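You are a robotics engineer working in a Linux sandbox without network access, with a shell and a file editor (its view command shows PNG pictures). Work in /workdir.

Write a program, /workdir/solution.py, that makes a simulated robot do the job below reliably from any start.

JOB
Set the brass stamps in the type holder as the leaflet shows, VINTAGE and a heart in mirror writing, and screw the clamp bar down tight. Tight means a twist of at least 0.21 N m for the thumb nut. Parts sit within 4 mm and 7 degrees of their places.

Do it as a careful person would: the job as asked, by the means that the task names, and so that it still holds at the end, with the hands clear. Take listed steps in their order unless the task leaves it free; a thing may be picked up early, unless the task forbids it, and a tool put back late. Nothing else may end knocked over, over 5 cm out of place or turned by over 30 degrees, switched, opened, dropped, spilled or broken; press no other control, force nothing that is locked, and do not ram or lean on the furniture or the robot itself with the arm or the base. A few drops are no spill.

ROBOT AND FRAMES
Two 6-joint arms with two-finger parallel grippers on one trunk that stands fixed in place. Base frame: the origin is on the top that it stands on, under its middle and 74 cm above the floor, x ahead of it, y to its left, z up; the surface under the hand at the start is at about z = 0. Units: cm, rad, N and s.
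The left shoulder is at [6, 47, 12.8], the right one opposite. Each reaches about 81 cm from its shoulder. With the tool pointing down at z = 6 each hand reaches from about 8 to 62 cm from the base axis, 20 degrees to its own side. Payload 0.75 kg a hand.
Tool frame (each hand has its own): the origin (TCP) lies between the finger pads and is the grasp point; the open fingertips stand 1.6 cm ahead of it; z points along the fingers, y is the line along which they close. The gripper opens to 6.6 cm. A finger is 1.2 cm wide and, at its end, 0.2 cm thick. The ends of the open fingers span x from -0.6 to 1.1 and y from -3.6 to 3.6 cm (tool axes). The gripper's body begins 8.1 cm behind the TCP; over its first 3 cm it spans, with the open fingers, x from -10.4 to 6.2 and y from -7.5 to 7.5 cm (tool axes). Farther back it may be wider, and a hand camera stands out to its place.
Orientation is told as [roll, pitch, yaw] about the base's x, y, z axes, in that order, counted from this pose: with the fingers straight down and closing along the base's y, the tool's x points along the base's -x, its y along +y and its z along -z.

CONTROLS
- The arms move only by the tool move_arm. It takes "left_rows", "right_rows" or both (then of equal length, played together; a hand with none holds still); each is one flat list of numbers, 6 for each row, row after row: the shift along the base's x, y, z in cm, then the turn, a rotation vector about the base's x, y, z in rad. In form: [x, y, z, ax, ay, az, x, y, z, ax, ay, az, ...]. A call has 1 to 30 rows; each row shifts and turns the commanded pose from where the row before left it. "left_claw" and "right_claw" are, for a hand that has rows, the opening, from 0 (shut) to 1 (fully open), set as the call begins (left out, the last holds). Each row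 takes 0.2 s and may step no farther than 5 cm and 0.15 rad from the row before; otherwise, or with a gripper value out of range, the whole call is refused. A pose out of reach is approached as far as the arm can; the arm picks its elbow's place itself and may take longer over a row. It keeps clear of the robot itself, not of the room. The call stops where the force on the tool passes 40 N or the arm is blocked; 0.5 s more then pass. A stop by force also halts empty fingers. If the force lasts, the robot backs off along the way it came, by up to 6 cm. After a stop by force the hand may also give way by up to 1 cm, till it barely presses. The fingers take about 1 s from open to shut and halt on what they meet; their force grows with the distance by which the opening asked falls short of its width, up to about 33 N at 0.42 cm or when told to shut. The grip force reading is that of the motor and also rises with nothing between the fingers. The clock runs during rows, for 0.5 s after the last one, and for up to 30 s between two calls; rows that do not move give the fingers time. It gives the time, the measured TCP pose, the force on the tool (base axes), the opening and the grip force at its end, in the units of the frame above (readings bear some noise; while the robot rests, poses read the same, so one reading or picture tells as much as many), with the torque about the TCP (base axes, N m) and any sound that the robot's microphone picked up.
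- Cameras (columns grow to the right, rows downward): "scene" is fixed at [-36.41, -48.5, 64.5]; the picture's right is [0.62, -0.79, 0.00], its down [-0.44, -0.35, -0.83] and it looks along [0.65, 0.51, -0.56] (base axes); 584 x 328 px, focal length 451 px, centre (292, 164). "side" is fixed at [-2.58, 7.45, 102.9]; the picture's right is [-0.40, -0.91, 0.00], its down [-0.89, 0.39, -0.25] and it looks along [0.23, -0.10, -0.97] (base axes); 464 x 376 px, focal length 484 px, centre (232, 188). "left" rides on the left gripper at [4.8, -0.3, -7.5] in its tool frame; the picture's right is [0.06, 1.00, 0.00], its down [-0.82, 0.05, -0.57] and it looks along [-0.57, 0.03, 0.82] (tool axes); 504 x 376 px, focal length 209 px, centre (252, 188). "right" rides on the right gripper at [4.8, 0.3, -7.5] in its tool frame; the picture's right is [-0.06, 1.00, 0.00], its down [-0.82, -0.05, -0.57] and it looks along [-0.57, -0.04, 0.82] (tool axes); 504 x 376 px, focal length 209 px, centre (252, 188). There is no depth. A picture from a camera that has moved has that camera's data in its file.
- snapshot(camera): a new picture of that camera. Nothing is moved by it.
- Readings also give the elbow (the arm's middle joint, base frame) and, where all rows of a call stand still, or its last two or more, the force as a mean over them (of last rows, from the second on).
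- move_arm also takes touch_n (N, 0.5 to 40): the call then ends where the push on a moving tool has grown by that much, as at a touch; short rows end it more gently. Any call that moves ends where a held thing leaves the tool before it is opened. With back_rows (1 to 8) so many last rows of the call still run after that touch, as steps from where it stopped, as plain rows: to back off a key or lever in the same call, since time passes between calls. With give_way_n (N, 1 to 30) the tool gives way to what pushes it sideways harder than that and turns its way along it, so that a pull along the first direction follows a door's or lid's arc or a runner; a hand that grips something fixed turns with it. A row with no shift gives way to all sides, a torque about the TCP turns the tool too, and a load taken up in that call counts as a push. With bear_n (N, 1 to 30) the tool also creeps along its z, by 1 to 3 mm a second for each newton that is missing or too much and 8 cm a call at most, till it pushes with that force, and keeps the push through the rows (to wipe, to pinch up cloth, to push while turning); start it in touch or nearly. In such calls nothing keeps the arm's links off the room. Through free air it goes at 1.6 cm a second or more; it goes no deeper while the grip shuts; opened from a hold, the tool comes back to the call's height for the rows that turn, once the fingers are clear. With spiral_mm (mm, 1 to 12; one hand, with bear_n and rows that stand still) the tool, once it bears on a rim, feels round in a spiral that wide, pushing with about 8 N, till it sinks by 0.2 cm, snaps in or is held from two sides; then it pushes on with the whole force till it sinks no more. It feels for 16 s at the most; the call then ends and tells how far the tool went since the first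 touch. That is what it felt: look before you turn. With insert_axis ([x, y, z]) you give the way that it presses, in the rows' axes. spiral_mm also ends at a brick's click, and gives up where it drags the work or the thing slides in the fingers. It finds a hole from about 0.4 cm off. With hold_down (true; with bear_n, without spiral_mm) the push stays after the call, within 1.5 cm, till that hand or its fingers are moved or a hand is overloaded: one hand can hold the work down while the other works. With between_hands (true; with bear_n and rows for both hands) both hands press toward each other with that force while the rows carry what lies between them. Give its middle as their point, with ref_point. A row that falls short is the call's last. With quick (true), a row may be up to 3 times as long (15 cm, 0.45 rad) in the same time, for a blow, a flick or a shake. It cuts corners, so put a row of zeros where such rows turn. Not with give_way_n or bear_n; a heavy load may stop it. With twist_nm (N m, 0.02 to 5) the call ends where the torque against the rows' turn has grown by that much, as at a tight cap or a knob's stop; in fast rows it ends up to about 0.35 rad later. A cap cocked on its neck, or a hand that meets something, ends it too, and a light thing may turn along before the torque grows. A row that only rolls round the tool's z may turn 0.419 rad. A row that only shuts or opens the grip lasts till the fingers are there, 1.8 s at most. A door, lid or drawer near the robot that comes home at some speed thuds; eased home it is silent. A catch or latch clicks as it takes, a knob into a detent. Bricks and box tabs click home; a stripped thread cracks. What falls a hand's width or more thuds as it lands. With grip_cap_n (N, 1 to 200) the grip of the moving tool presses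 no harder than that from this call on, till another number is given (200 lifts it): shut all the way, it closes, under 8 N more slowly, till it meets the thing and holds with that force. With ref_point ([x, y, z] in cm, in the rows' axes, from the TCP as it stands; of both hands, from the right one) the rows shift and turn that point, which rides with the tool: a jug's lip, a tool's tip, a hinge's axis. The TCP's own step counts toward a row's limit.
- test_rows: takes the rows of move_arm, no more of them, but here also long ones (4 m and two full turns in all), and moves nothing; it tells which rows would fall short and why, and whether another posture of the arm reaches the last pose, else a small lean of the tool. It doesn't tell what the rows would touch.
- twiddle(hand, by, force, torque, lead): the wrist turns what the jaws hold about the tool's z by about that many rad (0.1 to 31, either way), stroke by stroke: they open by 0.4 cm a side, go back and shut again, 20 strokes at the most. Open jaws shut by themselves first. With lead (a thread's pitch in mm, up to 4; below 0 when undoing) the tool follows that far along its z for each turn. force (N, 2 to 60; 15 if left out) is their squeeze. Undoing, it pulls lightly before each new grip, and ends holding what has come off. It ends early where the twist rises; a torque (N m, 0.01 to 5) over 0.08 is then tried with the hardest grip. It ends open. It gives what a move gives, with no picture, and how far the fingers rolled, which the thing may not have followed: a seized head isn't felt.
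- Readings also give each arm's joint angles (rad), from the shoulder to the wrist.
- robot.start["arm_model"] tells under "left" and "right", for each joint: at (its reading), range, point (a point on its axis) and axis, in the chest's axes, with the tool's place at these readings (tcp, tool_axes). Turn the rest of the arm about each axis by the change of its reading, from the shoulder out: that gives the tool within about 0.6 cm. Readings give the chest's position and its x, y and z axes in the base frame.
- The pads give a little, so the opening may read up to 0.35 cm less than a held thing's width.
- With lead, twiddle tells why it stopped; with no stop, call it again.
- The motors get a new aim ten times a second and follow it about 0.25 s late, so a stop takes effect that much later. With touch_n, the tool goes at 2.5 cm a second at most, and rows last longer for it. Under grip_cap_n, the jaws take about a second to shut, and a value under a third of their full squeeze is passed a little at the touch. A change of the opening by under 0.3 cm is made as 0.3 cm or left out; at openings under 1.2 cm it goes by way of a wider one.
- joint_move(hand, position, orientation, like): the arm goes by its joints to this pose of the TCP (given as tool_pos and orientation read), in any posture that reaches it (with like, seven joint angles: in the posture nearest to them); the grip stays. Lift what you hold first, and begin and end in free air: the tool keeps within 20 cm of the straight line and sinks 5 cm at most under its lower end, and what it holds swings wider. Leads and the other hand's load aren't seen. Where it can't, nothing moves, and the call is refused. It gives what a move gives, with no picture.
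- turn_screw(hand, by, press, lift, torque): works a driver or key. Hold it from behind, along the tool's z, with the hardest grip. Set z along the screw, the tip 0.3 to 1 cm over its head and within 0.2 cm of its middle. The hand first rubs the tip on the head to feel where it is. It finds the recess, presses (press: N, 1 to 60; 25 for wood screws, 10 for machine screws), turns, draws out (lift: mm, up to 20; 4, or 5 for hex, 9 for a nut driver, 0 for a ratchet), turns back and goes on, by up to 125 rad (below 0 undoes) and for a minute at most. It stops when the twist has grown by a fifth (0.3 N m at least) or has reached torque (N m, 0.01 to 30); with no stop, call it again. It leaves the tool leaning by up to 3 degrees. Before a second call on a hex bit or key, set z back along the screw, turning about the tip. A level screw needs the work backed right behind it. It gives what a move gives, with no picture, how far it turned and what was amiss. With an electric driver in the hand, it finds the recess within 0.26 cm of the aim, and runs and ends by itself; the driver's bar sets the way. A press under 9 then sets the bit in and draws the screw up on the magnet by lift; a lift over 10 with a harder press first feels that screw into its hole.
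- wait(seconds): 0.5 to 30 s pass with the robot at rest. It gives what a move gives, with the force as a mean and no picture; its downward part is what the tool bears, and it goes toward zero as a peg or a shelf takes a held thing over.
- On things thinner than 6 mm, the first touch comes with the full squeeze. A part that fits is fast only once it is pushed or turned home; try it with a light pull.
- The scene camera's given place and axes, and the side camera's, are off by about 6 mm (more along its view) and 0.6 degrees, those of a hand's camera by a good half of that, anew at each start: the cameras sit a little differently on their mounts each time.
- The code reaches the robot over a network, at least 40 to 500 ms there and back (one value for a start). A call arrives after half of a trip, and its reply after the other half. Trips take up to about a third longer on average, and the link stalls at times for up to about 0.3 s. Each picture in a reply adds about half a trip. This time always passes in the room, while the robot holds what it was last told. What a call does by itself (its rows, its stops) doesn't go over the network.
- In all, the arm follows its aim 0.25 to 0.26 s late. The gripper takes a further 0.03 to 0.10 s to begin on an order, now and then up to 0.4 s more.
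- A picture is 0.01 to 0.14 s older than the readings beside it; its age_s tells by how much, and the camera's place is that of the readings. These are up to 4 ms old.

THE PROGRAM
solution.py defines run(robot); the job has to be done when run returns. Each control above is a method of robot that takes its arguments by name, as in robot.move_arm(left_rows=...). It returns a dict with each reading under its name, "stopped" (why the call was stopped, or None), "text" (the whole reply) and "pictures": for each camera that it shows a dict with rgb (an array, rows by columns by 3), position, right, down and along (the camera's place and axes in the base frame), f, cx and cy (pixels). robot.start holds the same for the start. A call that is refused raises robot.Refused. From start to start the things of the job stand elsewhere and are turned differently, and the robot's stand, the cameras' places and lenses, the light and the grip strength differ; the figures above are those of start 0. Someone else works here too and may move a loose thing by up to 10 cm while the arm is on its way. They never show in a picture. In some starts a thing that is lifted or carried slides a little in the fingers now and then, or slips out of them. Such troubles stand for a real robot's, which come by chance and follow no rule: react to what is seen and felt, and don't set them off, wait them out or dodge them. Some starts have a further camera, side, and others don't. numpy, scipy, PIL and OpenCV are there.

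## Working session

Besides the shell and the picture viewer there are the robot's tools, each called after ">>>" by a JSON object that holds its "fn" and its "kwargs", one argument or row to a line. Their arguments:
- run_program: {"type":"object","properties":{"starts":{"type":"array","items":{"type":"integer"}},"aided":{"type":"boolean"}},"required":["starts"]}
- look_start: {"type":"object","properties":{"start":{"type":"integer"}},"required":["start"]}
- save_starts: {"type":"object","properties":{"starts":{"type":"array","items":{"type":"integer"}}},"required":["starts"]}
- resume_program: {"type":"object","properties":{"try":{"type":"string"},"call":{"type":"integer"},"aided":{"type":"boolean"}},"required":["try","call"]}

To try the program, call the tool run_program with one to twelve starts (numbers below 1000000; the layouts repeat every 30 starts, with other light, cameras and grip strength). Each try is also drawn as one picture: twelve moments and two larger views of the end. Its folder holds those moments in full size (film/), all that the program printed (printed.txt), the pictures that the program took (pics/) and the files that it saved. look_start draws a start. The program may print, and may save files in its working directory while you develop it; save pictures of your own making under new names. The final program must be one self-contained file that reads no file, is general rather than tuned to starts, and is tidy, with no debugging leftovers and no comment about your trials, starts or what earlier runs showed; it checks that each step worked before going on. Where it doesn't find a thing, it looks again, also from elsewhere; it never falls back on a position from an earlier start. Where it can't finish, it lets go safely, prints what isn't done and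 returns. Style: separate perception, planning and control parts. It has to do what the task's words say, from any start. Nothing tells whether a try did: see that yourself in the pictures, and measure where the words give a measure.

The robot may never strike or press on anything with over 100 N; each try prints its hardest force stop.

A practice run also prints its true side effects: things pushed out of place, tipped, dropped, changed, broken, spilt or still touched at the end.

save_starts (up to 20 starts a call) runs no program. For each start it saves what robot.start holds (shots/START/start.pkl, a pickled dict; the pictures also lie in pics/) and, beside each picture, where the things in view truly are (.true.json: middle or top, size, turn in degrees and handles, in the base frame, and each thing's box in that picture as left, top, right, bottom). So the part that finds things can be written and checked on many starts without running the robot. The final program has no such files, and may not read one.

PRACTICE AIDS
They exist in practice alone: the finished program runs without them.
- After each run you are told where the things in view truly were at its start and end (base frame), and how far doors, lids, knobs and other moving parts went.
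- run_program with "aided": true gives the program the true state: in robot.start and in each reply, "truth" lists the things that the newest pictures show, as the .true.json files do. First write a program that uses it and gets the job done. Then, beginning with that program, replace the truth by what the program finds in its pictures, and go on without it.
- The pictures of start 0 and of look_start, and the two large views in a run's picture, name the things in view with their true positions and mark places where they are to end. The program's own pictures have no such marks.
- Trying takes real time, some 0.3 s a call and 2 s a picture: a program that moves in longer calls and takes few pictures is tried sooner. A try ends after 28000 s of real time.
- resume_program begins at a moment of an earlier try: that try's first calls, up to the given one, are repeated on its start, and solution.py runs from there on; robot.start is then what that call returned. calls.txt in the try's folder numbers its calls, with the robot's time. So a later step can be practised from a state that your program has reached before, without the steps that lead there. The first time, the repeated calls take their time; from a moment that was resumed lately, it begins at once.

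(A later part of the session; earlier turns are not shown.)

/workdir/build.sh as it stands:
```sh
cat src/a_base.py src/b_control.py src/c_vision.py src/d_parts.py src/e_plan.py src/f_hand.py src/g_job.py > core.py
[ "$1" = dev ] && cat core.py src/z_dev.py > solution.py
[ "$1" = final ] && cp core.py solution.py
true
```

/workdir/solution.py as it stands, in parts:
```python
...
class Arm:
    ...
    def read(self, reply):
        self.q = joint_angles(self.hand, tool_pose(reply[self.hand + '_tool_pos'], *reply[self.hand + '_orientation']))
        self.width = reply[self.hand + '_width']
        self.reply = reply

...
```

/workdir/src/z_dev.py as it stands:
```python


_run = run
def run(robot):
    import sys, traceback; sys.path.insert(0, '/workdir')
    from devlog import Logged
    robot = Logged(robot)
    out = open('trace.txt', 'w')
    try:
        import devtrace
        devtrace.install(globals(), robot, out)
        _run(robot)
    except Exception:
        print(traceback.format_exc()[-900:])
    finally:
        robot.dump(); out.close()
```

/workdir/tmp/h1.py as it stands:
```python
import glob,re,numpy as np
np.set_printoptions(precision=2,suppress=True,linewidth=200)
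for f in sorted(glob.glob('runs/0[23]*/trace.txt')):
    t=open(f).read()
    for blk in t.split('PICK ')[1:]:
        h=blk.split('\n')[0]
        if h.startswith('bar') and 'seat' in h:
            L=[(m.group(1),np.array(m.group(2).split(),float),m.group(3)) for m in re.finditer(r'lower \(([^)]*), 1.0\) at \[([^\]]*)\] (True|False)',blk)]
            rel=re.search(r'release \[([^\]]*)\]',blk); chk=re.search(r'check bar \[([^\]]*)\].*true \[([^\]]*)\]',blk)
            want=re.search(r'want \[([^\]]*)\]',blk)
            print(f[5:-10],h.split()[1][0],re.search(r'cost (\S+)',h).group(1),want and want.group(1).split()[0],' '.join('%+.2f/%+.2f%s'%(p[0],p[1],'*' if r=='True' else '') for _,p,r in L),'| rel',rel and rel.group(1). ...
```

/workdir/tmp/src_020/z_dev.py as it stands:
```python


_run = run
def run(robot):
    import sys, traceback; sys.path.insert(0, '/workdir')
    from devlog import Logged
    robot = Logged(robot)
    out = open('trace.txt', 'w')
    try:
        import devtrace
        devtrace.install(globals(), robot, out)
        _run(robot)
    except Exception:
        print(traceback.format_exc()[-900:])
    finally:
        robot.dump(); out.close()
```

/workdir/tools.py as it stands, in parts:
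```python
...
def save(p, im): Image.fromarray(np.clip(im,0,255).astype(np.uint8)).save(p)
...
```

>>> {"fn": "run_program", "kwargs": {
  "starts": [323,270,277,271],
  "aided": true
}}

```text
start 323: the program ran to its end; ended at 1149 s after 635 calls; force stops 0; side effects: none; picture: runs/031_start323/film.png
truly, at the start (base frame, cm): type holder middle [20.1, -3.2, 2.6], turned 114.0 degrees; letter v stamp middle [35.3, -0.5, 2.3], turned 86.0 degrees; letter i stamp middle [32.2, -27.7, 2.3], turned -15.0 degrees; letter n stamp middle [15.1, -30.4, 2.3], turned 157.0 degrees; letter t stamp middle [32.7, 6.9, 2.3], turned -123.0 degrees; letter a stamp middle [27.7, -41.6, 1.1], turned 12.0 degrees; letter g stamp middle [41.2, -23.8, 2.3], turned 102.0 degrees; letter e stamp middle [19.0, -22.2, 2.3], turned 146.0 degrees; heart stamp middle [34.3, -10.6, 2.3], turned -174.0 degrees; blue clamp bar middle [33.6, 17.8, 1.6], turned -151.0 degrees; thumb nut middle [23.0, 21.4, 1.7], turned 69.0 degrees; letter h stamp middle [37.5, 4.0, 2.3], turned -90.0 degrees; letter l stamp middle [37.5, -19.5, 2.3], turned -94.0 degrees; leaflet middle [54.2, -9.6, 13.3], turned -92.0 degrees; type board middle [29.0, -8.0, 0.6], turned -90.0 degrees
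truly, at the end (base frame, cm): type holder middle [20.1, -3.2, 2.6], turned 113.0 degrees; letter v stamp middle [14.6, 9.7, 3.7], turned 113.0 degrees; letter i stamp middle [15.2, 8.2, 3.7], turned -67.0 degrees; letter n stamp middle [15.8, 6.8, 3.7], turned 113.0 degrees; letter t stamp middle [16.6, 5.2, 3.7], turned 113.0 degrees; letter a stamp middle [17.3, 3.4, 3.7], turned 113.0 degrees; letter g stamp middle [18.2, 1.4, 3.7], turned 113.0 degrees; letter e stamp middle [18.9, -0.4, 3.7], turned 113.0 degrees; heart stamp middle [19.7, -2.2, 3.7], turned 113.0 degrees; blue clamp bar middle [21.8, -6.9, 3.0], turned 114.0 degrees; thumb nut middle [22.3, -8.2, 4.1], turned 17.0 degrees; letter l stamp middle [37.5, -19.5, 2.3], turned -94.0 degrees; leaflet middle [39.9, 79.0, 13.3], turned -90.0 degrees; type board middle [29.0, -8.0, 0.6], turned -90.0 degrees
[635] Done: the line is set and the clamp is tight.

start 270: the program ran to its end; ended at 1020 s after 528 calls; force stops 0; side effects: none; picture: runs/031_start270/film.png
truly, at the start (base frame, cm): type holder middle [21.0, 5.5, 2.6], turned -90.0 degrees; letter v stamp middle [29.6, 20.5, 2.3], turned -176.0 degrees; letter i stamp middle [15.6, -21.8, 2.3], turned -9.0 degrees; letter n stamp middle [28.6, -28.8, 2.3], turned 141.0 degrees; letter t stamp middle [34.6, -13.2, 2.3], turned 75.0 degrees; letter a stamp middle [14.6, -3.0, 2.3], turned -165.0 degrees; letter g stamp middle [36.0, -0.4, 2.3], turned -28.0 degrees; letter e stamp middle [16.0, -25.6, 2.3], turned 12.0 degrees; heart stamp middle [28.0, 11.0, 2.3], turned 102.0 degrees; blue clamp bar middle [35.1, 34.0, 1.1], turned 177.0 degrees; thumb nut middle [39.0, 26.9, 1.2], turned -171.0 degrees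; letter l stamp middle [32.5, -9.5, 2.3], turned -94.0 degrees; letter h stamp middle [32.5, 14.0, 2.3], turned -90.0 degrees; leaflet middle [48.5, 2.0, 13.3], turned -90.0 degrees; type board middle [24.0, 2.0, 0.6], turned -90.0 degrees
truly, at the end (base frame, cm): type holder middle [21.0, 5.5, 2.6], turned -90.0 degrees; letter v stamp middle [21.0, -8.4, 3.7], turned -90.0 degrees; letter i stamp middle [21.0, -6.8, 3.7], turned -90.0 degrees; letter n stamp middle [21.0, -5.3, 3.7], turned 90.0 degrees; letter t stamp middle [21.0, -3.5, 3.7], turned -90.0 degrees; letter a stamp middle [21.0, -1.6, 3.7], turned -90.0 degrees; letter g stamp middle [21.0, 0.6, 3.7], turned -90.0 degrees; letter e stamp middle [21.0, 2.5, 3.7], turned -90.0 degrees; heart stamp middle [21.0, 4.6, 3.7], turned -90.0 degrees; blue clamp bar middle [21.0, 9.5, 3.0], turned -91.0 degrees; thumb nut middle [21.0, 11.0, 4.1], turned 50.0 degrees; letter h stamp middle [32.5, 14.0, 2.3], turned -90.0 degrees; letter l stamp middle [32.5, -9.5, 2.3], turned -94.0 degrees
[127] Setback: the right arm was stopped: stopped in row 1 (right hand): the held thing left the tool; the commanded pose is now the measured one
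[251] Setback: the right arm was stopped: stopped in row 4 (right hand): the held thing left the tool; the commanded pose is now the measured one
[528] Done: the line is set and the clamp is tight.

start 277: the program ran to its end; ended at 826 s after 499 calls; force stops 0; side effects: none; picture: runs/031_start277/film.png
truly, at the start (base frame, cm): type holder middle [16.7, -4.5, 2.6], turned 66.0 degrees; letter v stamp middle [31.4, 2.0, 2.3], turned -90.0 degrees; letter i stamp middle [27.2, -26.6, 2.3], turned 10.0 degrees; letter n stamp middle [23.4, -32.9, 2.3], turned -22.0 degrees; letter t stamp middle [34.4, -9.8, 2.3], turned -78.0 degrees; letter a stamp middle [33.3, -30.2, 2.3], turned -71.0 degrees; letter g stamp middle [31.3, -21.0, 2.3], turned -95.0 degrees; letter e stamp middle [29.1, -32.5, 2.3], turned -23.0 degrees; heart stamp middle [35.7, -18.1, 2.3], turned -91.0 degrees; blue clamp bar middle [26.6, 18.5, 1.6], turned 9.0 degrees; thumb nut middle [19.5, 24.9, 1.7], turned 101.0 degrees; letter h stamp middle [31.9, 8.0, 2.3], turned -90.0 degrees; leaflet middle [49.4, -4.9, 13.3], turned -90.0 degrees; type board middle [23.4, -4.0, 0.6], turned -90.0 degrees; letter l stamp middle [31.8, -15.5, 2.3], turned -95.0 degrees
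truly, at the end (base frame, cm): type holder middle [16.7, -4.5, 2.6], turned 66.0 degrees; letter v stamp middle [22.5, 8.3, 3.7], turned 66.0 degrees; letter i stamp middle [21.8, 6.8, 3.7], turned 66.0 degrees; letter n stamp middle [21.2, 5.4, 3.7], turned 66.0 degrees; letter t stamp middle [20.4, 3.8, 3.7], turned 66.0 degrees; letter a stamp middle [19.7, 2.1, 3.7], turned 66.0 degrees; letter g stamp middle [18.8, 0.0, 3.7], turned 66.0 degrees; letter e stamp middle [18.0, -1.7, 3.7], turned 66.0 degrees; heart stamp middle [17.1, -3.6, 3.7], turned 66.0 degrees; blue clamp bar middle [15.1, -8.2, 3.0], turned 66.0 degrees; thumb nut middle [14.5, -9.5, 4.1], turned -55.0 degrees; letter l stamp middle [31.8, -15.5, 2.3], turned -95.0 degrees; letter h stamp middle [31.9, 8.0, 2.3], turned -90.0 degrees
[499] Done: the line is set and the clamp is tight.

start 271: the program ran to its end; ended at 1041 s after 613 calls; force stops 0; side effects: none; picture: runs/031_start271/film.png
truly, at the start (base frame, cm): type holder middle [20.1, 0.5, 2.6], turned -89.0 degrees; letter v stamp middle [33.2, 4.6, 2.3], turned 176.0 degrees; letter i stamp middle [17.6, -26.1, 2.3], turned 155.0 degrees; letter n stamp middle [11.3, -12.9, 2.3], turned -68.0 degrees; letter t stamp middle [36.1, -24.5, 2.3], turned 1.0 degrees; letter a stamp middle [16.0, -32.7, 2.3], turned -62.0 degrees; letter g stamp middle [31.7, -24.8, 2.3], turned -72.0 degrees; letter e stamp middle [13.4, -18.7, 2.3], turned 152.0 degrees; heart stamp middle [33.7, -10.8, 2.3], turned -89.0 degrees; blue clamp bar middle [37.3, 24.6, 1.4], turned 68.0 degrees; thumb nut middle [29.4, 29.0, 1.3], turned -40.0 degrees; letter h stamp middle [31.4, 9.2, 2.3], turned -89.0 degrees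; type board middle [23.1, -3.0, 0.6], turned -89.0 degrees; leaflet middle [48.5, -3.0, 13.3], turned -90.0 degrees; letter l stamp middle [31.8, -14.3, 2.3], turned -93.0 degrees
truly, at the end (base frame, cm): type holder middle [20.1, 0.4, 2.6], turned -89.0 degrees; letter v stamp middle [20.3, -13.6, 3.7], turned -89.0 degrees; letter i stamp middle [20.3, -12.0, 3.7], turned 91.0 degrees; letter n stamp middle [20.3, -10.4, 3.7], turned -89.0 degrees; letter t stamp middle [20.2, -8.7, 3.7], turned -89.0 degrees; letter a stamp middle [20.2, -6.7, 3.7], turned -89.0 degrees; letter g stamp middle [20.2, -4.5, 3.7], turned -89.0 degrees; letter e stamp middle [20.1, -2.6, 3.7], turned -89.0 degrees; heart stamp middle [20.1, -0.6, 3.7], turned -89.0 degrees; blue clamp bar middle [20.0, 4.4, 3.0], turned -89.0 degrees; thumb nut middle [20.0, 5.9, 4.1], turned -14.0 degrees; letter l stamp middle [31.8, -14.3, 2.3], turned -93.0 degrees; leaflet middle [34.9, 84.0, 13.3], turned -90.0 degrees; letter h stamp middle [31.4, 9.2, 2.3], turned -89.0 degrees
[107] Setback: not found: nut
[186] Setback: the right arm was stopped: stopped in row 1 (right hand): the held thing left the tool; the commanded pose is now the measured one
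[613] Done: the line is set and the clamp is tight.
```

```bash
cd /workdir && head -14 runs/031_start271/trace.txt | cut -c1-200; grep -n "PICK nut\|PICK bar" -A0 runs/031_*/trace.txt | grep -v "^--" | cut -c1-190; grep gently runs/03[01]_*/trace.txt | awk '$5>0.1 {print $1,$4,$5}'; ./py tmp/h1.py | grep ^031
```

```text
  18 survey
  67 survey done: holder [20.2   0.73  1.12] yaw -89 tilt 0 sought ['T', 'A', 'bar', 'nut'] unknown [[38.0, 25.0], [30.0, 30.0], [37.0, -24.0], [16.0, -32.0]]
  76       track True {'board': (72, 80), 'holder': (89, 117)} [-0.03 -0.12  0.  ]
  77 inspected [37.79 24.9   0.92] sought ['T', 'A', 'nut'] unknown [[30.0, 30.0], [37.0, -24.0], [16.0, -32.0]]
  77       [37.29 24.85  1.45] yaw 69 tilt 22 | bar [-23.84  17.72   0.33] yaw 157 tilt 22 | true [-23.8   17.62] z 0.28 yaw 157 tilt 22
  87 inspected [29.81 29.64  0.78] sought ['T', 'A', 'nut'] unknown [[37.0, -24.0], [16.0, -32.0]]
  97 inspected [ 37.04 -23.94   1.5 ] sought ['A', 'nut'] unknown [[16.0, -32.0]]
  97       [ 36.25 -24.17   2.29] yaw 1 tilt 0 | T [25.15 15.57  1.17] yaw 90 tilt 0 | true [25.28 15.56] z 1.18 yaw 90 tilt 0
 107 inspected [ 16.44 -32.42   1.82] sought ['nut'] unknown []
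 107       [ 16.04 -32.49   2.33] yaw -62 tilt 0 | A [33.13 -4.68  1.21] yaw 27 tilt 0 | true [33.12 -4.68] z 1.18 yaw 27 tilt 0
 107 !!!! Setback: not found: nut
 107 survey
 157       confirm bar True [-0.02 -0.02 -0.01] 0.73
 157 survey done: holder [20.14  0.7   1.12] yaw -89 tilt 0 sought [] unknown []
runs/031_start270/trace.txt:97: 348 PICK bar left [34.76 34.08  1.02] yaw 177 tilt 36 lean 36 open 3.1 cost 2.4 -> seat
runs/031_start270/trace.txt:109: 375 PICK nut left [38.63 27.01  1.26] yaw 120 tilt 30 lean 10 open 4.8 cost 2.0 -> [31.    0.    2.07] yaw 93 tilt 14
runs/031_start270/trace.txt:118: 392 PICK nut left [30.88  0.09  1.72] yaw -56 tilt 0 lean 0 open 4.8 cost 0.2 -> seat
runs/031_start271/trace.txt:110: 412 PICK bar left [37.28 24.83  1.44] yaw 68 tilt 22 lean 28 open 4.0 cost 2.6 -> [29.   20.    1.62] yaw 37 tilt 0
runs/031_start271/trace.txt:127: 446 PICK bar left [29.03 19.99  1.63] yaw 37 tilt 0 lean 0 open 4.0 cost 0.3 -> seat
runs/031_start271/trace.txt:139: 471 PICK nut left [33.06 37.38  0.63] yaw -12 tilt 0 lean 0 open 4.8 cost 0.1 -> seat
runs/031_start277/trace.txt:79: 306 PICK bar left [26.55 18.55  1.65] yaw 9 tilt 0 lean 0 open 4.0 cost 2.0 -> seat
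runs/031_start277/trace.txt:92: 329 PICK nut left [19.45 25.03  1.75] yaw 8 tilt 0 lean 0 open 4.8 cost 1.0 -> [29.   -1.    1.72] yaw 8 tilt 0
runs/031_start277/trace.txt:101: 346 PICK nut right [29.13 -0.98  1.72] yaw 64 tilt 0 lean 0 open 4.8 cost 0.2 -> seat
runs/031_start323/trace.txt:96: 342 PICK bar left [34.25 17.73  1.63] yaw -151 tilt 0 lean 0 open 4.0 cost 2.8 -> [29.    7.    1.62] yaw 59 tilt 0
runs/031_start323/trace.txt:113: 376 PICK bar right [28.99  7.1   1.63] yaw 59 tilt 0 lean 0 open 4.0 cost 1.4 -> seat
runs/031_start323/trace.txt:128: 404 PICK nut left [23.6  21.31  1.75] yaw -61 tilt 0 lean 0 open 4.8 cost 1.0 -> [30.    0.    1.72] yaw -61 tilt 0
runs/031_start323/trace.txt:137: 422 PICK nut right [30.11 -0.02  1.72] yaw 58 tilt 0 lean 0 open 4.8 cost 0.2 -> seat
runs/030_start268/trace.txt: 29.8 0.313
runs/030_start269/trace.txt: 33.7 0.297
runs/030_start274/trace.txt: 30.2 0.297
runs/030_start275/trace.txt: 30.0 0.313
runs/030_start293/trace.txt: 35.4 0.313
runs/030_start323/trace.txt: 30.3 0.323
runs/031_start270/trace.txt: 30.0 0.307
runs/031_start271/trace.txt: 30.0 0.300
runs/031_start277/trace.txt: 31.2 0.300
runs/031_start323/trace.txt: 35.7 0.353
031_start270 l 2.4 0.77 +0.04/+0.02* | rel -3.97 chk ('-4.04', '-4.')
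031_start271 l 0.3 -0.23 -0.03/-0.02* | rel -3.97 chk ('-4.05', '-4.')
031_start277 l 2.0 0.87 -0.06/-0.08* | rel -4.1 chk ('-4.08', '-4.16')
031_start323 r 1.4 -1.73 -0.07/-0.12 +0.03/+0.05* | rel -3.99 chk ('-3.96', '-4.07')
```

```bash
cd /workdir && sh build.sh final && cp solution.py tmp/final_v2.py && ./py -c "import solution" && (./py -m pyflakes solution.py 2>&1 | head); wc -l solution.py; grep -n "open(\|pickle\|truth\|import " solution.py; ./py - <<'E'
import ast,re
s=open('/workdir/solution.py').read(); t=ast.parse(s)
names=[n.name for n in ast.walk(t) if isinstance(n,(ast.FunctionDef,ast.ClassDef))]
for n in t.body:
    if isinstance(n,ast.Assign):
        names+=[x.id for tg in n.targets for x in ast.walk(tg) if isinstance(x,ast.Name)]
print([n for n in names if len(re.findall(r'\b'+n+r'\b',s))<2])
print(re.findall(r'\n{4,}',s))
E
```

```text
python3.13: No module named pyflakes
2049 solution.py
6:import collections
7:import copy
8:import itertools
9:import math
11:import cv2
12:import numpy as np
1005:    def is_open(self, name):
1135:            if score > (least if self.is_open(name) else 0.95) and apart and self.bears(name, frame):
1176:                for name in HALF if self.is_open(name) and (name == 'bar') == blue and (close or name == 'nut')]
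['run']
[]
```

>>> {"fn": "run_program", "kwargs": {
  "starts": [402,403,404,405,406,407,408,409,410,411,412,413]
}}

```text
start 402: the program ran to its end; ended at 1028 s after 610 calls; force stops 0; side effects: none; picture: runs/032_start402/film.png
truly, at the start (base frame, cm): type holder middle [21.7, 9.1, 2.6], turned -95.0 degrees; letter v stamp middle [41.1, -15.9, 2.3], turned -164.0 degrees; letter i stamp middle [14.2, -22.3, 1.2], turned 177.0 degrees; letter n stamp middle [28.8, -26.6, 2.3], turned -148.0 degrees; letter t stamp middle [32.6, -9.8, 2.3], turned -18.0 degrees; letter a stamp middle [15.5, -27.7, 2.3], turned 95.0 degrees; letter g stamp middle [35.8, -21.1, 2.3], turned 68.0 degrees; letter e stamp middle [21.5, -36.0, 0.8], turned 169.0 degrees; heart stamp middle [40.6, -8.6, 2.3], turned 164.0 degrees; blue clamp bar middle [37.0, 19.5, 1.6], turned -86.0 degrees; thumb nut middle [29.9, 25.9, 1.7], turned 171.0 degrees; letter l stamp middle [37.5, -14.5, 2.3], turned -94.0 degrees; letter h stamp middle [37.5, 9.0, 2.3], turned -90.0 degrees; type board middle [29.0, -3.0, 0.6], turned -90.0 degrees; leaflet middle [53.5, -3.0, 13.3], turned -90.0 degrees
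truly, at the end (base frame, cm): type holder middle [21.7, 9.1, 2.6], turned -95.0 degrees; letter v stamp middle [20.5, -4.8, 3.7], turned -95.0 degrees; letter i stamp middle [20.6, -3.2, 3.7], turned 85.0 degrees; letter n stamp middle [20.8, -1.7, 3.7], turned -95.0 degrees; letter t stamp middle [21.0, 0.1, 3.7], turned -95.0 degrees; letter a stamp middle [21.1, 2.0, 3.7], turned -95.0 degrees; letter g stamp middle [21.3, 4.2, 3.7], turned -95.0 degrees; letter e stamp middle [21.5, 6.1, 3.7], turned -95.0 degrees; heart stamp middle [21.6, 8.1, 3.7], turned -95.0 degrees; blue clamp bar middle [22.0, 13.2, 3.0], turned -95.0 degrees; thumb nut middle [22.2, 14.6, 4.1], turned 36.0 degrees; letter l stamp middle [37.5, -14.5, 2.3], turned -94.0 degrees; leaflet middle [39.9, 84.0, 13.3], turned -90.0 degrees; letter h stamp middle [37.5, 9.0, 2.3], turned -90.0 degrees
Setback: E is not where it was
Done: the line is set and the clamp is tight.

start 403: the program ran to its end; ended at 1128 s after 619 calls; force stops 0; side effects: none; picture: runs/032_start403/film.png
truly, at the start (base frame, cm): type holder middle [26.0, 5.5, 2.6], turned -90.0 degrees; letter v stamp middle [39.2, -3.0, 2.3], turned 99.0 degrees; letter i stamp middle [19.4, -8.4, 2.3], turned 80.0 degrees; letter n stamp middle [23.0, -13.9, 2.3], turned 17.0 degrees; letter t stamp middle [38.6, 19.6, 2.3], turned -67.0 degrees; letter a stamp middle [23.0, -27.5, 2.3], turned 134.0 degrees; letter g stamp middle [39.8, -14.7, 2.3], turned -118.0 degrees; letter e stamp middle [16.4, -12.9, 2.3], turned 54.0 degrees; heart stamp middle [33.4, -9.0, 2.3], turned -161.0 degrees; blue clamp bar middle [44.0, 28.9, 1.4], turned -23.0 degrees; thumb nut middle [22.4, 26.6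, 1.7], turned 177.0 degrees; letter h stamp middle [37.5, 14.0, 2.3], turned -90.0 degrees; letter l stamp middle [37.5, -9.5, 2.3], turned -94.0 degrees; type board middle [29.0, 2.0, 0.6], turned -90.0 degrees; leaflet middle [53.8, 2.3, 13.3], turned -90.0 degrees
truly, at the end (base frame, cm): type holder middle [25.8, 5.6, 2.6], turned -89.0 degrees; letter v stamp middle [26.0, -8.4, 3.7], turned -89.0 degrees; letter i stamp middle [25.9, -6.8, 3.7], turned -89.0 degrees; letter n stamp middle [25.9, -5.3, 3.7], turned -89.0 degrees; letter t stamp middle [25.9, -3.5, 3.7], turned -89.0 degrees; letter a stamp middle [25.9, -1.6, 3.7], turned -89.0 degrees; letter g stamp middle [25.8, 0.6, 3.7], turned -89.0 degrees; letter e stamp middle [25.8, 2.6, 3.7], turned -89.0 degrees; heart stamp middle [25.8, 4.6, 3.7], turned -89.0 degrees; blue clamp bar middle [25.8, 9.7, 3.0], turned -90.0 degrees; thumb nut middle [25.7, 11.1, 4.1], turned 72.0 degrees; letter h stamp middle [37.5, 14.0, 2.3], turned -90.0 degrees; letter l stamp middle [37.5, -9.5, 2.3], turned -94.0 degrees
Setback: N is not where it was
Done: the line is set and the clamp is tight.

start 404: the program ran to its end; ended at 868 s after 470 calls; force stops 0; side effects: none; picture: runs/032_start404/film.png
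truly, at the start (base frame, cm): type holder middle [21.0, 0.5, 2.6], turned -90.0 degrees; letter v stamp middle [28.3, -18.0, 2.3], turned -149.0 degrees; letter i stamp middle [23.2, -25.5, 2.3], turned -131.0 degrees; letter n stamp middle [20.5, -21.5, 2.3], turned -29.0 degrees; letter t stamp middle [32.5, -19.7, 2.3], turned 141.0 degrees; letter a stamp middle [18.8, -27.1, 2.3], turned -89.0 degrees; letter g stamp middle [28.0, -8.3, 2.3], turned 80.0 degrees; letter e stamp middle [37.3, -32.6, 2.3], turned -33.0 degrees; heart stamp middle [33.6, 0.1, 2.3], turned -108.0 degrees; blue clamp bar middle [12.8, 3.2, 1.6], turned -15.0 degrees; thumb nut middle [16.2, 22.4, 1.7], turned 100.0 degrees; letter h stamp middle [32.5, 9.0, 2.3], turned -90.0 degrees; leaflet middle [49.2, -2.3, 13.3], turned -90.0 degrees; type board middle [24.0, -3.0, 0.6], turned -90.0 degrees; letter l stamp middle [32.5, -14.5, 2.3], turned -94.0 degrees
truly, at the end (base frame, cm): type holder middle [21.0, 0.6, 2.6], turned -90.0 degrees; letter v stamp middle [21.0, -13.4, 3.7], turned -90.0 degrees; letter i stamp middle [21.0, -11.8, 3.7], turned 90.0 degrees; letter n stamp middle [20.9, -10.3, 3.7], turned 90.0 degrees; letter t stamp middle [20.9, -8.5, 3.7], turned -90.0 degrees; letter a stamp middle [21.0, -6.6, 3.7], turned -90.0 degrees; letter g stamp middle [21.0, -4.4, 3.7], turned -90.0 degrees; letter e stamp middle [21.0, -2.4, 3.7], turned -90.0 degrees; heart stamp middle [21.0, -0.4, 3.7], turned -90.0 degrees; blue clamp bar middle [21.0, 4.6, 3.0], turned -90.0 degrees; thumb nut middle [21.0, 6.1, 4.1], turned -21.0 degrees; letter l stamp middle [32.5, -14.5, 2.3], turned -94.0 degrees; leaflet middle [34.9, 84.0, 13.3], turned -90.0 degrees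; letter h stamp middle [32.5, 9.0, 2.3], turned -90.0 degrees
Setback: the left arm was stopped: stopped in row 5 (left hand): the held thing left the tool; the commanded pose is now the measured one
Done: the line is set and the clamp is tight.

start 405: the program ran to its end; ended at 895 s after 531 calls; force stops 0; side effects: none; picture: runs/032_start405/film.png
truly, at the start (base frame, cm): type holder middle [21.0, 5.5, 2.6], turned -90.0 degrees; letter v stamp middle [35.3, 8.2, 2.3], turned 104.0 degrees; letter i stamp middle [37.6, -21.5, 2.3], turned -62.0 degrees; letter n stamp middle [24.6, -14.0, 2.3], turned 130.0 degrees; letter t stamp middle [31.1, 18.7, 2.3], turned 25.0 degrees; letter a stamp middle [29.0, -31.7, 1.1], turned 164.0 degrees; letter g stamp middle [28.4, 10.4, 2.3], turned -14.0 degrees; letter e stamp middle [15.1, -2.0, 2.3], turned -83.0 degrees; heart stamp middle [36.0, 2.0, 2.3], turned -109.0 degrees; blue clamp bar middle [32.7, 30.1, 1.6], turned -111.0 degrees; thumb nut middle [14.3, 16.8, 1.7], turned -62.0 degrees; letter l stamp middle [32.5, -9.5, 2.3], turned -94.0 degrees; leaflet middle [48.5, 2.0, 13.3], turned -90.0 degrees; type board middle [24.0, 2.0, 0.6], turned -90.0 degrees; letter h stamp middle [32.5, 14.0, 2.3], turned -90.0 degrees
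truly, at the end (base frame, cm): type holder middle [21.0, 5.5, 2.6], turned -90.0 degrees; letter v stamp middle [20.9, -8.4, 3.7], turned -90.0 degrees; letter i stamp middle [20.9, -6.8, 3.7], turned 90.0 degrees; letter n stamp middle [20.9, -5.3, 3.7], turned -90.0 degrees; letter t stamp middle [20.9, -3.5, 3.7], turned -90.0 degrees; letter a stamp middle [20.9, -1.6, 3.7], turned -90.0 degrees; letter g stamp middle [21.0, 0.6, 3.7], turned -90.0 degrees; letter e stamp middle [21.0, 2.5, 3.7], turned -90.0 degrees; heart stamp middle [21.0, 4.6, 3.7], turned -90.0 degrees; blue clamp bar middle [20.9, 9.6, 3.0], turned -89.0 degrees; thumb nut middle [21.0, 11.0, 4.1], turned -158.0 degrees; letter h stamp middle [32.5, 14.0, 2.3], turned -90.0 degrees; letter l stamp middle [32.5, -9.5, 2.3], turned -94.0 degrees
Done: the line is set and the clamp is tight.

start 406: the program ran to its end; ended at 951 s after 521 calls; force stops 0; side effects: none; picture: runs/032_start406/film.png
truly, at the start (base frame, cm): type holder middle [31.0, 0.5, 2.6], turned -90.0 degrees; letter v stamp middle [46.1, -7.2, 2.3], turned -107.0 degrees; letter i stamp middle [22.4, -25.2, 2.3], turned -139.0 degrees; letter n stamp middle [29.7, -19.0, 2.3], turned 70.0 degrees; letter t stamp middle [41.9, -0.5, 2.3], turned -13.0 degrees; letter a stamp middle [44.4, -30.3, 2.3], turned 31.0 degrees; letter g stamp middle [38.2, -18.5, 2.3], turned -62.0 degrees; letter e stamp middle [24.8, -4.3, 2.3], turned 26.0 degrees; heart stamp middle [41.4, 18.9, 2.3], turned 148.0 degrees; blue clamp bar middle [23.1, 9.4, 1.6], turned -123.0 degrees; thumb nut middle [31.9, 21.3, 1.7], turned 51.0 degrees; letter h stamp middle [42.5, 9.0, 2.3], turned -90.0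 degrees; letter l stamp middle [42.5, -14.5, 2.3], turned -94.0 degrees; type board middle [34.0, -3.0, 0.6], turned -90.0 degrees; leaflet middle [59.0, -1.1, 13.3], turned -91.0 degrees
truly, at the end (base frame, cm): type holder middle [31.0, 0.5, 2.6], turned -90.0 degrees; letter v stamp middle [30.9, -13.5, 3.7], turned -90.0 degrees; letter i stamp middle [30.9, -11.9, 3.7], turned 90.0 degrees; letter n stamp middle [30.9, -10.4, 3.7], turned -90.0 degrees; letter t stamp middle [30.9, -8.6, 3.7], turned -90.0 degrees; letter a stamp middle [31.0, -6.7, 3.7], turned -90.0 degrees; letter g stamp middle [30.9, -4.5, 3.7], turned -90.0 degrees; letter e stamp middle [31.0, -2.6, 3.7], turned -90.0 degrees; heart stamp middle [31.0, -0.5, 3.7], turned -90.0 degrees; blue clamp bar middle [31.0, 4.6, 3.0], turned -91.0 degrees; thumb nut middle [31.0, 5.9, 4.1], turned -74.0 degrees; letter l stamp middle [42.5, -14.5, 2.3], turned -94.0 degrees; letter h stamp middle [42.5, 9.0, 2.3], turned -90.0 degrees; leaflet middle [44.9, 84.0, 13.3], turned -90.0 degrees
Done: the line is set and the clamp is tight.

start 407: the program ran to its end; ended at 836 s after 465 calls; force stops 0; side effects: none; picture: runs/032_start407/film.png
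truly, at the start (base frame, cm): type holder middle [18.6, 6.3, 2.6], turned -88.0 degrees; letter v stamp middle [28.8, 8.0, 2.3], turned -94.0 degrees; letter i stamp middle [35.4, -27.3, 2.3], turned 147.0 degrees; letter n stamp middle [15.5, -13.8, 2.3], turned -87.0 degrees; letter t stamp middle [36.2, -8.0, 2.3], turned 6.0 degrees; letter a stamp middle [27.1, -4.6, 2.3], turned 142.0 degrees; letter g stamp middle [32.6, -18.5, 2.3], turned 79.0 degrees; letter e stamp middle [11.8, -1.7, 2.3], turned -180.0 degrees; heart stamp middle [36.1, 7.1, 2.3], turned -21.0 degrees; blue clamp bar middle [26.0, 32.7, 1.6], turned 173.0 degrees; thumb nut middle [32.1, 26.0, 1.7], turned -46.0 degrees; letter h stamp middle [32.5, 14.0, 2.3], turned -90.0 degrees; leaflet middle [49.1, 0.0, 13.3], turned -91.0 degrees; letter l stamp middle [32.5, -9.5, 2.3], turned -94.0 degrees; type board middle [24.0, 2.0, 0.6], turned -90.0 degrees
truly, at the end (base frame, cm): type holder middle [18.6, 6.3, 2.6], turned -88.0 degrees; letter v stamp middle [19.1, -7.7, 3.7], turned -88.0 degrees; letter i stamp middle [19.0, -6.1, 3.7], turned 92.0 degrees; letter n stamp middle [19.0, -4.6, 3.7], turned 92.0 degrees; letter t stamp middle [18.9, -2.8, 3.7], turned -88.0 degrees; letter a stamp middle [18.9, -0.9, 3.7], turned -88.0 degrees; letter g stamp middle [18.8, 1.4, 3.7], turned -88.0 degrees; letter e stamp middle [18.7, 3.3, 3.7], turned -88.0 degrees; heart stamp middle [18.6, 5.5, 3.7], turned -88.0 degrees; blue clamp bar middle [18.4, 10.4, 3.0], turned -88.0 degrees; thumb nut middle [18.4, 11.8, 4.1], turned -162.0 degrees; letter h stamp middle [32.5, 14.0, 2.3], turned -90.0 degrees; letter l stamp middle [32.5, -9.5, 2.3], turned -94.0 degrees
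Done: the line is set and the clamp is tight.

start 408: the program ran to its end; ended at 922 s after 505 calls; force stops 0; side effects: none; picture: runs/032_start408/film.png
truly, at the start (base frame, cm): type holder middle [25.0, 1.3, 2.6], turned -119.0 degrees; letter v stamp middle [39.0, 4.8, 2.3], turned 21.0 degrees; letter i stamp middle [22.2, -19.9, 2.3], turned 16.0 degrees; letter n stamp middle [30.9, -27.2, 2.3], turned 168.0 degrees; letter t stamp middle [43.8, 3.1, 2.3], turned -174.0 degrees; letter a stamp middle [41.4, -27.0, 2.3], turned -63.0 degrees; letter g stamp middle [43.1, -19.0, 2.3], turned 118.0 degrees; letter e stamp middle [36.7, -20.7, 2.3], turned -78.0 degrees; heart stamp middle [38.3, -3.1, 2.3], turned 80.0 degrees; blue clamp bar middle [30.5, 31.9, 1.6], turned 42.0 degrees; thumb nut middle [31.5, 24.4, 1.7], turned -117.0 degrees; letter h stamp middle [39.7, 14.6, 2.3], turned -90.0 degrees; letter l stamp middle [39.6, -8.9, 2.3], turned -95.0 degrees; type board middle [31.2, 2.7, 0.6], turned -90.0 degrees; leaflet middle [57.4, 2.1, 13.3], turned -90.0 degrees
truly, at the end (base frame, cm): type holder middle [25.0, 1.4, 2.6], turned -119.0 degrees; letter v stamp middle [18.3, -10.9, 3.7], turned -119.0 degrees; letter i stamp middle [19.1, -9.5, 3.7], turned 61.0 degrees; letter n stamp middle [19.8, -8.2, 3.7], turned -119.0 degrees; letter t stamp middle [20.6, -6.6, 3.7], turned -119.0 degrees; letter a stamp middle [21.5, -4.9, 3.7], turned -119.0 degrees; letter g stamp middle [22.6, -3.0, 3.7], turned -119.0 degrees; letter e stamp middle [23.6, -1.3, 3.7], turned -118.0 degrees; heart stamp middle [24.5, 0.5, 3.7], turned -118.0 degrees; blue clamp bar middle [27.0, 5.0, 3.0], turned -118.0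 degrees; thumb nut middle [27.6, 6.2, 4.1], turned 115.0 degrees; letter h stamp middle [39.8, 14.6, 2.3], turned -90.0 degrees; letter l stamp middle [39.6, -8.9, 2.3], turned -95.0 degrees
Setback: V is not where it was
Done: the line is set and the clamp is tight.

start 409: the program ran to its end; ended at 947 s after 526 calls; force stops 0; side effects: none; picture: runs/032_start409/film.png
truly, at the start (base frame, cm): type holder middle [26.0, 0.5, 2.6], turned -90.0 degrees; letter v stamp middle [37.3, 18.4, 2.3], turned -177.0 degrees; letter i stamp middle [25.0, -22.9, 2.3], turned -54.0 degrees; letter n stamp middle [17.3, 2.9, 2.3], turned -94.0 degrees; letter t stamp middle [38.8, -24.4, 2.3], turned -131.0 degrees; letter a stamp middle [23.2, -30.9, 2.3], turned 13.0 degrees; letter g stamp middle [33.4, -3.8, 2.3], turned 88.0 degrees; letter e stamp middle [32.0, -8.5, 2.3], turned 54.0 degrees; heart stamp middle [37.5, -3.0, 2.3], turned -86.0 degrees; blue clamp bar middle [37.7, 26.6, 1.6], turned 101.0 degrees; thumb nut middle [24.3, 20.8, 1.7], turned 124.0 degrees; letter h stamp middle [37.5, 9.0, 2.3], turned -90.0 degrees; letter l stamp middle [37.5, -14.5, 2.3], turned -94.0 degrees; type board middle [29.0, -3.0, 0.6], turned -90.0 degrees; leaflet middle [53.5, -3.0, 13.3], turned -90.0 degrees
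truly, at the end (base frame, cm): type holder middle [25.9, 0.5, 2.6], turned -90.0 degrees; letter v stamp middle [25.9, -13.5, 3.7], turned -90.0 degrees; letter i stamp middle [25.9, -11.9, 3.7], turned 90.0 degrees; letter n stamp middle [25.9, -10.4, 3.7], turned 90.0 degrees; letter t stamp middle [25.9, -8.6, 3.7], turned -90.0 degrees; letter a stamp middle [26.0, -6.7, 3.7], turned -90.0 degrees; letter g stamp middle [25.9, -4.5, 3.7], turned -90.0 degrees; letter e stamp middle [25.9, -2.5, 3.7], turned -90.0 degrees; heart stamp middle [25.9, -0.5, 3.7], turned -90.0 degrees; blue clamp bar middle [26.0, 4.6, 3.0], turned -90.0 degrees; thumb nut middle [26.0, 6.0, 4.1], turned 12.0 degrees; letter l stamp middle [37.5, -14.5, 2.3], turned -94.0 degrees; leaflet middle [39.9, 84.0, 13.3], turned -90.0 degrees; letter h stamp middle [37.5, 9.0, 2.3], turned -90.0 degrees
Setback: V is not where it was
Done: the line is set and the clamp is tight.

start 410: the program ran to its end; ended at 919 s after 518 calls; force stops 0; side effects: none; picture: runs/032_start410/film.png
truly, at the start (base frame, cm): type holder middle [31.0, 0.5, 2.6], turned -90.0 degrees; letter v stamp middle [38.3, 0.8, 2.3], turned 34.0 degrees; letter i stamp middle [45.7, -37.1, 0.6], turned 177.0 degrees; letter n stamp middle [26.8, -22.7, 2.3], turned 72.0 degrees; letter t stamp middle [45.0, -22.9, 2.3], turned 61.0 degrees; letter a stamp middle [33.2, -35.9, 1.1], turned -66.0 degrees; letter g stamp middle [37.6, -15.8, 2.3], turned 60.0 degrees; letter e stamp middle [21.8, -11.1, 2.3], turned -151.0 degrees; heart stamp middle [42.8, -5.8, 2.3], turned 174.0 degrees; blue clamp bar middle [46.2, 28.4, 1.5], turned -56.0 degrees; thumb nut middle [20.8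, -1.1, 1.7], turned -73.0 degrees; letter h stamp middle [42.5, 9.0, 2.3], turned -90.0 degrees; type board middle [34.0, -3.0, 0.6], turned -90.0 degrees; leaflet middle [58.5, -3.0, 13.3], turned -90.0 degrees; letter l stamp middle [42.5, -14.5, 2.3], turned -94.0 degrees
truly, at the end (base frame, cm): type holder middle [31.0, 0.5, 2.6], turned -90.0 degrees; letter v stamp middle [31.0, -13.5, 3.7], turned -90.0 degrees; letter i stamp middle [31.0, -11.9, 3.7], turned -90.0 degrees; letter n stamp middle [31.0, -10.4, 3.7], turned -90.0 degrees; letter t stamp middle [31.0, -8.6, 3.7], turned -90.0 degrees; letter a stamp middle [31.0, -6.7, 3.7], turned -90.0 degrees; letter g stamp middle [31.0, -4.5, 3.7], turned -90.0 degrees; letter e stamp middle [31.0, -2.5, 3.7], turned -90.0 degrees; heart stamp middle [31.0, -0.5, 3.7], turned -90.0 degrees; blue clamp bar middle [31.0, 4.6, 3.0], turned -90.0 degrees; thumb nut middle [31.0, 6.0, 4.1], turned -152.0 degrees; letter l stamp middle [42.5, -14.5, 2.3], turned -94.0 degrees; letter h stamp middle [42.5, 9.0, 2.3], turned -90.0 degrees
Done: the line is set and the clamp is tight.

start 411: the program ran to its end; ended at 968 s after 522 calls; force stops 0; side effects: none; picture: runs/032_start411/film.png
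truly, at the start (base frame, cm): type holder middle [30.5, 6.6, 2.6], turned -89.0 degrees; letter v stamp middle [37.7, -17.6, 2.3], turned 91.0 degrees; letter i stamp middle [24.8, -20.0, 2.3], turned 107.0 degrees; letter n stamp middle [41.7, -20.3, 2.3], turned 53.0 degrees; letter t stamp middle [46.4, -7.8, 2.3], turned -176.0 degrees; letter a stamp middle [24.9, -11.2, 2.3], turned 108.0 degrees; letter g stamp middle [42.0, -2.3, 2.3], turned 35.0 degrees; letter e stamp middle [24.5, -2.8, 2.3], turned -64.0 degrees; heart stamp middle [37.6, -6.9, 2.3], turned 13.0 degrees; blue clamp bar middle [32.7, 30.5, 1.6], turned -68.0 degrees; thumb nut middle [47.7, 32.8, 1.5], turned 90.0 degrees; letter l stamp middle [42.2, -8.3, 2.3], turned -94.0 degrees; letter h stamp middle [41.9, 15.2, 2.3], turned -89.0 degrees; type board middle [33.6, 3.1, 0.6], turned -89.0 degrees; leaflet middle [58.5, 2.0, 13.3], turned -90.0 degrees
truly, at the end (base frame, cm): type holder middle [30.6, 6.6, 2.6], turned -90.0 degrees; letter v stamp middle [30.7, -7.4, 3.7], turned -90.0 degrees; letter i stamp middle [30.6, -5.8, 3.7], turned -90.0 degrees; letter n stamp middle [30.6, -4.3, 3.7], turned -90.0 degrees; letter t stamp middle [30.6, -2.5, 3.7], turned -90.0 degrees; letter a stamp middle [30.6, -0.6, 3.7], turned -90.0 degrees; letter g stamp middle [30.6, 1.6, 3.7], turned -90.0 degrees; letter e stamp middle [30.6, 3.5, 3.7], turned -90.0 degrees; heart stamp middle [30.5, 5.6, 3.7], turned -89.0 degrees; blue clamp bar middle [30.5, 10.6, 3.0], turned -90.0 degrees; thumb nut middle [30.5, 12.0, 4.1], turned -86.0 degrees; letter h stamp middle [41.9, 15.2, 2.3], turned -89.0 degrees; letter l stamp middle [42.2, -8.3, 2.3], turned -94.0 degrees
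Done: the line is set and the clamp is tight.

start 412: the program ran to its end; ended at 752 s after 457 calls; force stops 0; side effects: none; picture: runs/032_start412/film.png
truly, at the start (base frame, cm): type holder middle [24.3, 1.8, 2.6], turned -90.0 degrees; letter v stamp middle [33.2, 4.4, 2.3], turned -126.0 degrees; letter i stamp middle [17.2, -3.9, 2.3], turned -79.0 degrees; letter n stamp middle [30.9, -24.9, 2.3], turned -107.0 degrees; letter t stamp middle [38.0, 0.8, 2.3], turned 141.0 degrees; letter a stamp middle [17.7, 5.3, 2.3], turned -81.0 degrees; letter g stamp middle [36.0, -23.4, 2.3], turned -117.0 degrees; letter e stamp middle [18.6, -20.2, 2.3], turned 69.0 degrees; heart stamp middle [32.6, -1.2, 2.3], turned -62.0 degrees; blue clamp bar middle [35.4, 20.8, 1.6], turned -86.0 degrees; thumb nut middle [40.1, 24.9, 1.7], turned -81.0 degrees; letter l stamp middle [35.7, -13.2, 2.3], turned -95.0 degrees; letter h stamp middle [35.8, 10.3, 2.3], turned -90.0 degrees; type board middle [27.2, -1.7, 0.6], turned -90.0 degrees; leaflet middle [53.1, -6.1, 13.3], turned -89.0 degrees
truly, at the end (base frame, cm): type holder middle [24.3, 1.8, 2.6], turned -91.0 degrees; letter v stamp middle [24.2, -12.2, 3.7], turned -91.0 degrees; letter i stamp middle [24.1, -10.6, 3.7], turned 89.0 degrees; letter n stamp middle [24.2, -9.1, 3.7], turned 89.0 degrees; letter t stamp middle [24.2, -7.3, 3.7], turned -91.0 degrees; letter a stamp middle [24.2, -5.4, 3.7], turned -91.0 degrees; letter g stamp middle [24.3, -3.2, 3.7], turned -91.0 degrees; letter e stamp middle [24.3, -1.2, 3.7], turned -91.0 degrees; heart stamp middle [24.3, 0.8, 3.7], turned -91.0 degrees; blue clamp bar middle [24.3, 5.8, 3.0], turned -90.0 degrees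; thumb nut middle [24.4, 7.3, 4.1], turned 144.0 degrees; letter l stamp middle [35.7, -13.3, 2.3], turned -95.0 degrees; letter h stamp middle [35.9, 10.2, 2.3], turned -90.0 degrees; leaflet middle [39.9, 84.0, 13.3], turned -90.0 degrees
Done: the line is set and the clamp is tight.

start 413: the program ran to its end; ended at 1211 s after 680 calls; force stops 0; side effects: none; picture: runs/032_start413/film.png
truly, at the start (base frame, cm): type holder middle [20.1, -3.2, 2.6], turned 114.0 degrees; letter v stamp middle [35.3, -0.5, 2.3], turned 86.0 degrees; letter i stamp middle [32.2, -27.7, 2.3], turned -15.0 degrees; letter n stamp middle [15.1, -30.4, 2.3], turned 157.0 degrees; letter t stamp middle [32.7, 6.9, 2.3], turned -123.0 degrees; letter a stamp middle [27.7, -41.6, 1.1], turned 12.0 degrees; letter g stamp middle [41.2, -23.8, 2.3], turned 102.0 degrees; letter e stamp middle [19.0, -22.2, 2.3], turned 146.0 degrees; heart stamp middle [34.3, -10.6, 2.3], turned -174.0 degrees; blue clamp bar middle [33.6, 17.8, 1.6], turned -151.0 degrees; thumb nut middle [23.0, 21.4, 1.7], turned 69.0 degrees; letter h stamp middle [37.5, 4.0, 2.3], turned -90.0 degrees; letter l stamp middle [37.5, -19.5, 2.3], turned -94.0 degrees; type board middle [29.0, -8.0, 0.6], turned -90.0 degrees; leaflet middle [54.2, -9.6, 13.3], turned -92.0 degrees
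truly, at the end (base frame, cm): type holder middle [20.1, -3.2, 2.6], turned 113.0 degrees; letter v stamp middle [14.5, 9.6, 3.7], turned 113.0 degrees; letter i stamp middle [15.2, 8.1, 3.7], turned -67.0 degrees; letter n stamp middle [15.8, 6.7, 3.7], turned 113.0 degrees; letter t stamp middle [16.5, 5.1, 3.7], turned 113.0 degrees; letter a stamp middle [17.3, 3.4, 3.7], turned 113.0 degrees; letter g stamp middle [18.2, 1.3, 3.7], turned 113.0 degrees; letter e stamp middle [18.9, -0.5, 3.7], turned 113.0 degrees; heart stamp middle [19.7, -2.3, 3.7], turned 113.0 degrees; blue clamp bar middle [21.7, -7.0, 3.0], turned 113.0 degrees; thumb nut middle [22.3, -8.3, 4.1], turned 125.0 degrees; letter l stamp middle [37.5, -19.5, 2.3], turned -94.0 degrees; type board middle [29.0, -8.0, 0.6], turned -90.0 degrees
Setback: not found: G
Setback: the right arm was stopped: stopped in row 5 (right hand): the held thing left the tool; the commanded pose is now the measured one
Setback: the right arm was stopped: stopped in row 5 (right hand): the held thing left the tool; the commanded pose is now the measured one
Setback: the right arm was stopped: stopped in row 4 (right hand): the held thing left the tool; the commanded pose is now the measured one
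Setback: the right arm was stopped: stopped in row 3 (right hand): the held thing left the tool; the commanded pose is now the measured one
Done: the line is set and the clamp is tight.
```

```bash
cd /workdir && ls runs/032_start412 runs/032_start412/film; tail -40 runs/032_start412/calls.txt | cut -c1-200; ls runs/032_start412/pics | grep png | tail -8
```

```text
runs/032_start412:
calls.txt
film
film.png
pics
printed.txt
solution.py

runs/032_start412/film:
00_0s.png
01_25s.png
02_52s.png
03_109s.png
04_142s.png
05_186s.png
06_233s.png
07_290s.png
08_360s.png
09_496s.png
10_621s.png
11_752s.png
418 676.0 s move_arm
419 677.2 s move_arm
420 678.4 s move_arm
421 679.6 s move_arm
422 680.8 s move_arm
423 682.1 s move_arm
424 683.3 s move_arm
425 684.5 s move_arm
426 685.7 s move_arm
427 686.9 s move_arm
428 688.1 s move_arm
429 689.4 s move_arm
430 690.6 s move_arm
431 691.8 s move_arm
432 693.0 s move_arm
433 694.2 s move_arm
434 695.4 s move_arm
435 696.6 s move_arm
436 697.8 s move_arm
437 699.0 s move_arm
438 700.5 s move_arm
439 705.0 s move_arm
440 709.2 s move_arm
441 709.3 s snapshot
442 714.4 s move_arm
443 714.5 s snapshot
444 715.8 s move_arm
445 722.5 s move_arm
446 725.5 s move_arm
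447 725.6 s snapshot
448 731.9 s move_arm
449 732.0 s snapshot
450 733.3 s move_arm
451 738.4 s move_arm
452 738.5 s snapshot
453 744.9 s move_arm
454 745.0 s snapshot
455 746.3 s move_arm
456 747.8 s move_arm
457 752.4 s move_arm
384_left.png
388_left.png
487_right.png
489_right.png
493_right.png
496_right.png
499_right.png
501_right.png
```

View /workdir/runs/032_start412/film.png

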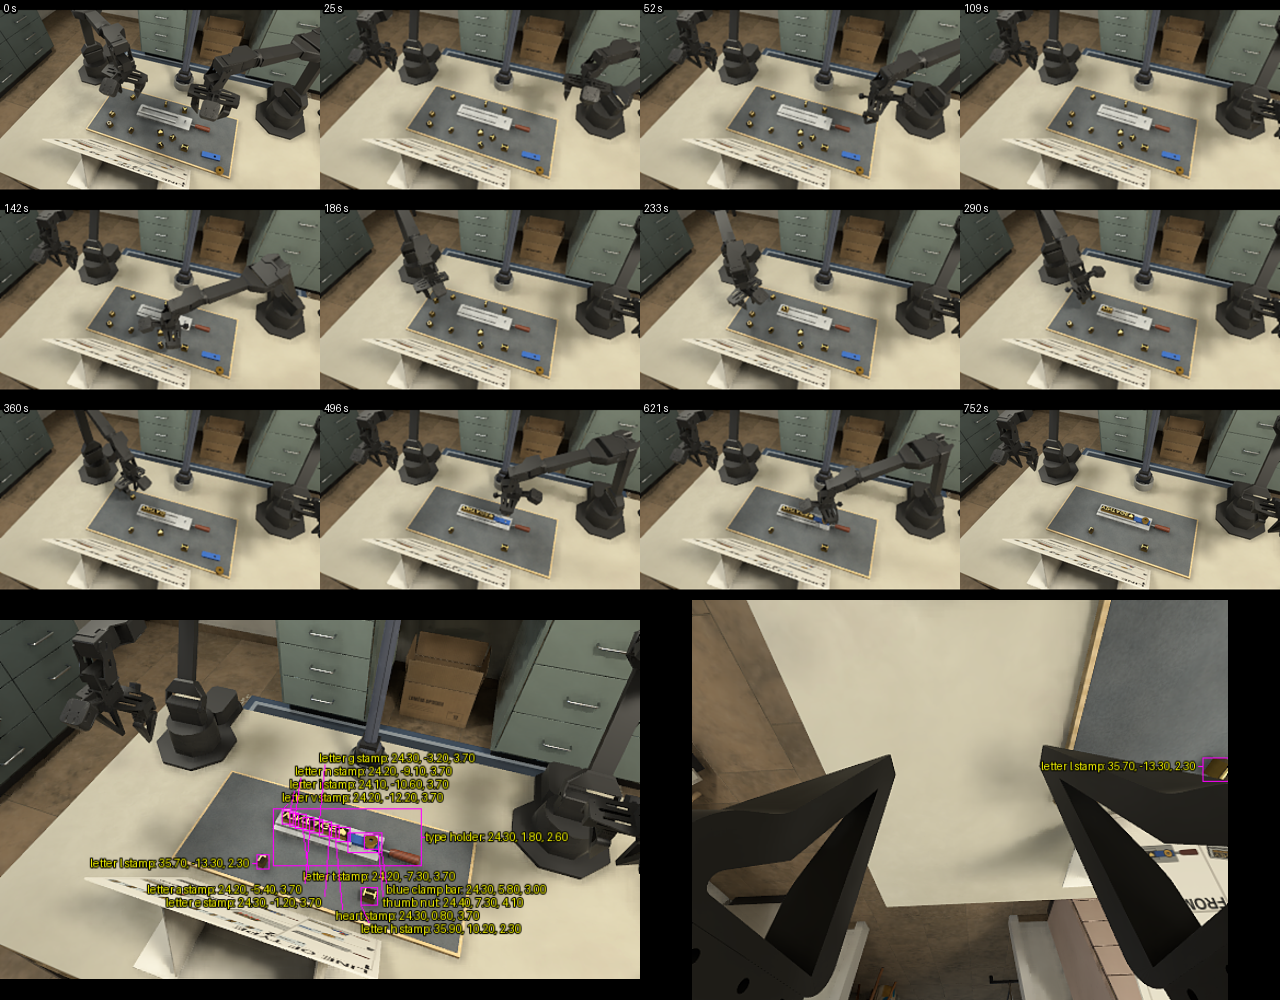

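```bash
cd /workdir && ./py - <<'E'
from PIL import Image
import glob
fs=['487','489','493','496','499','501']
W=Image.new('RGB',(504*3,376*2))
for k,f in enumerate(fs): W.paste(Image.open(f'runs/032_start412/pics/{f}_right.png'),(504*(k%3),376*(k//3)))
W.save('tmp/end412.png')
E
ls tmp/*leaf* *leaf* 2>/dev/null
```

```text
(no output)
```

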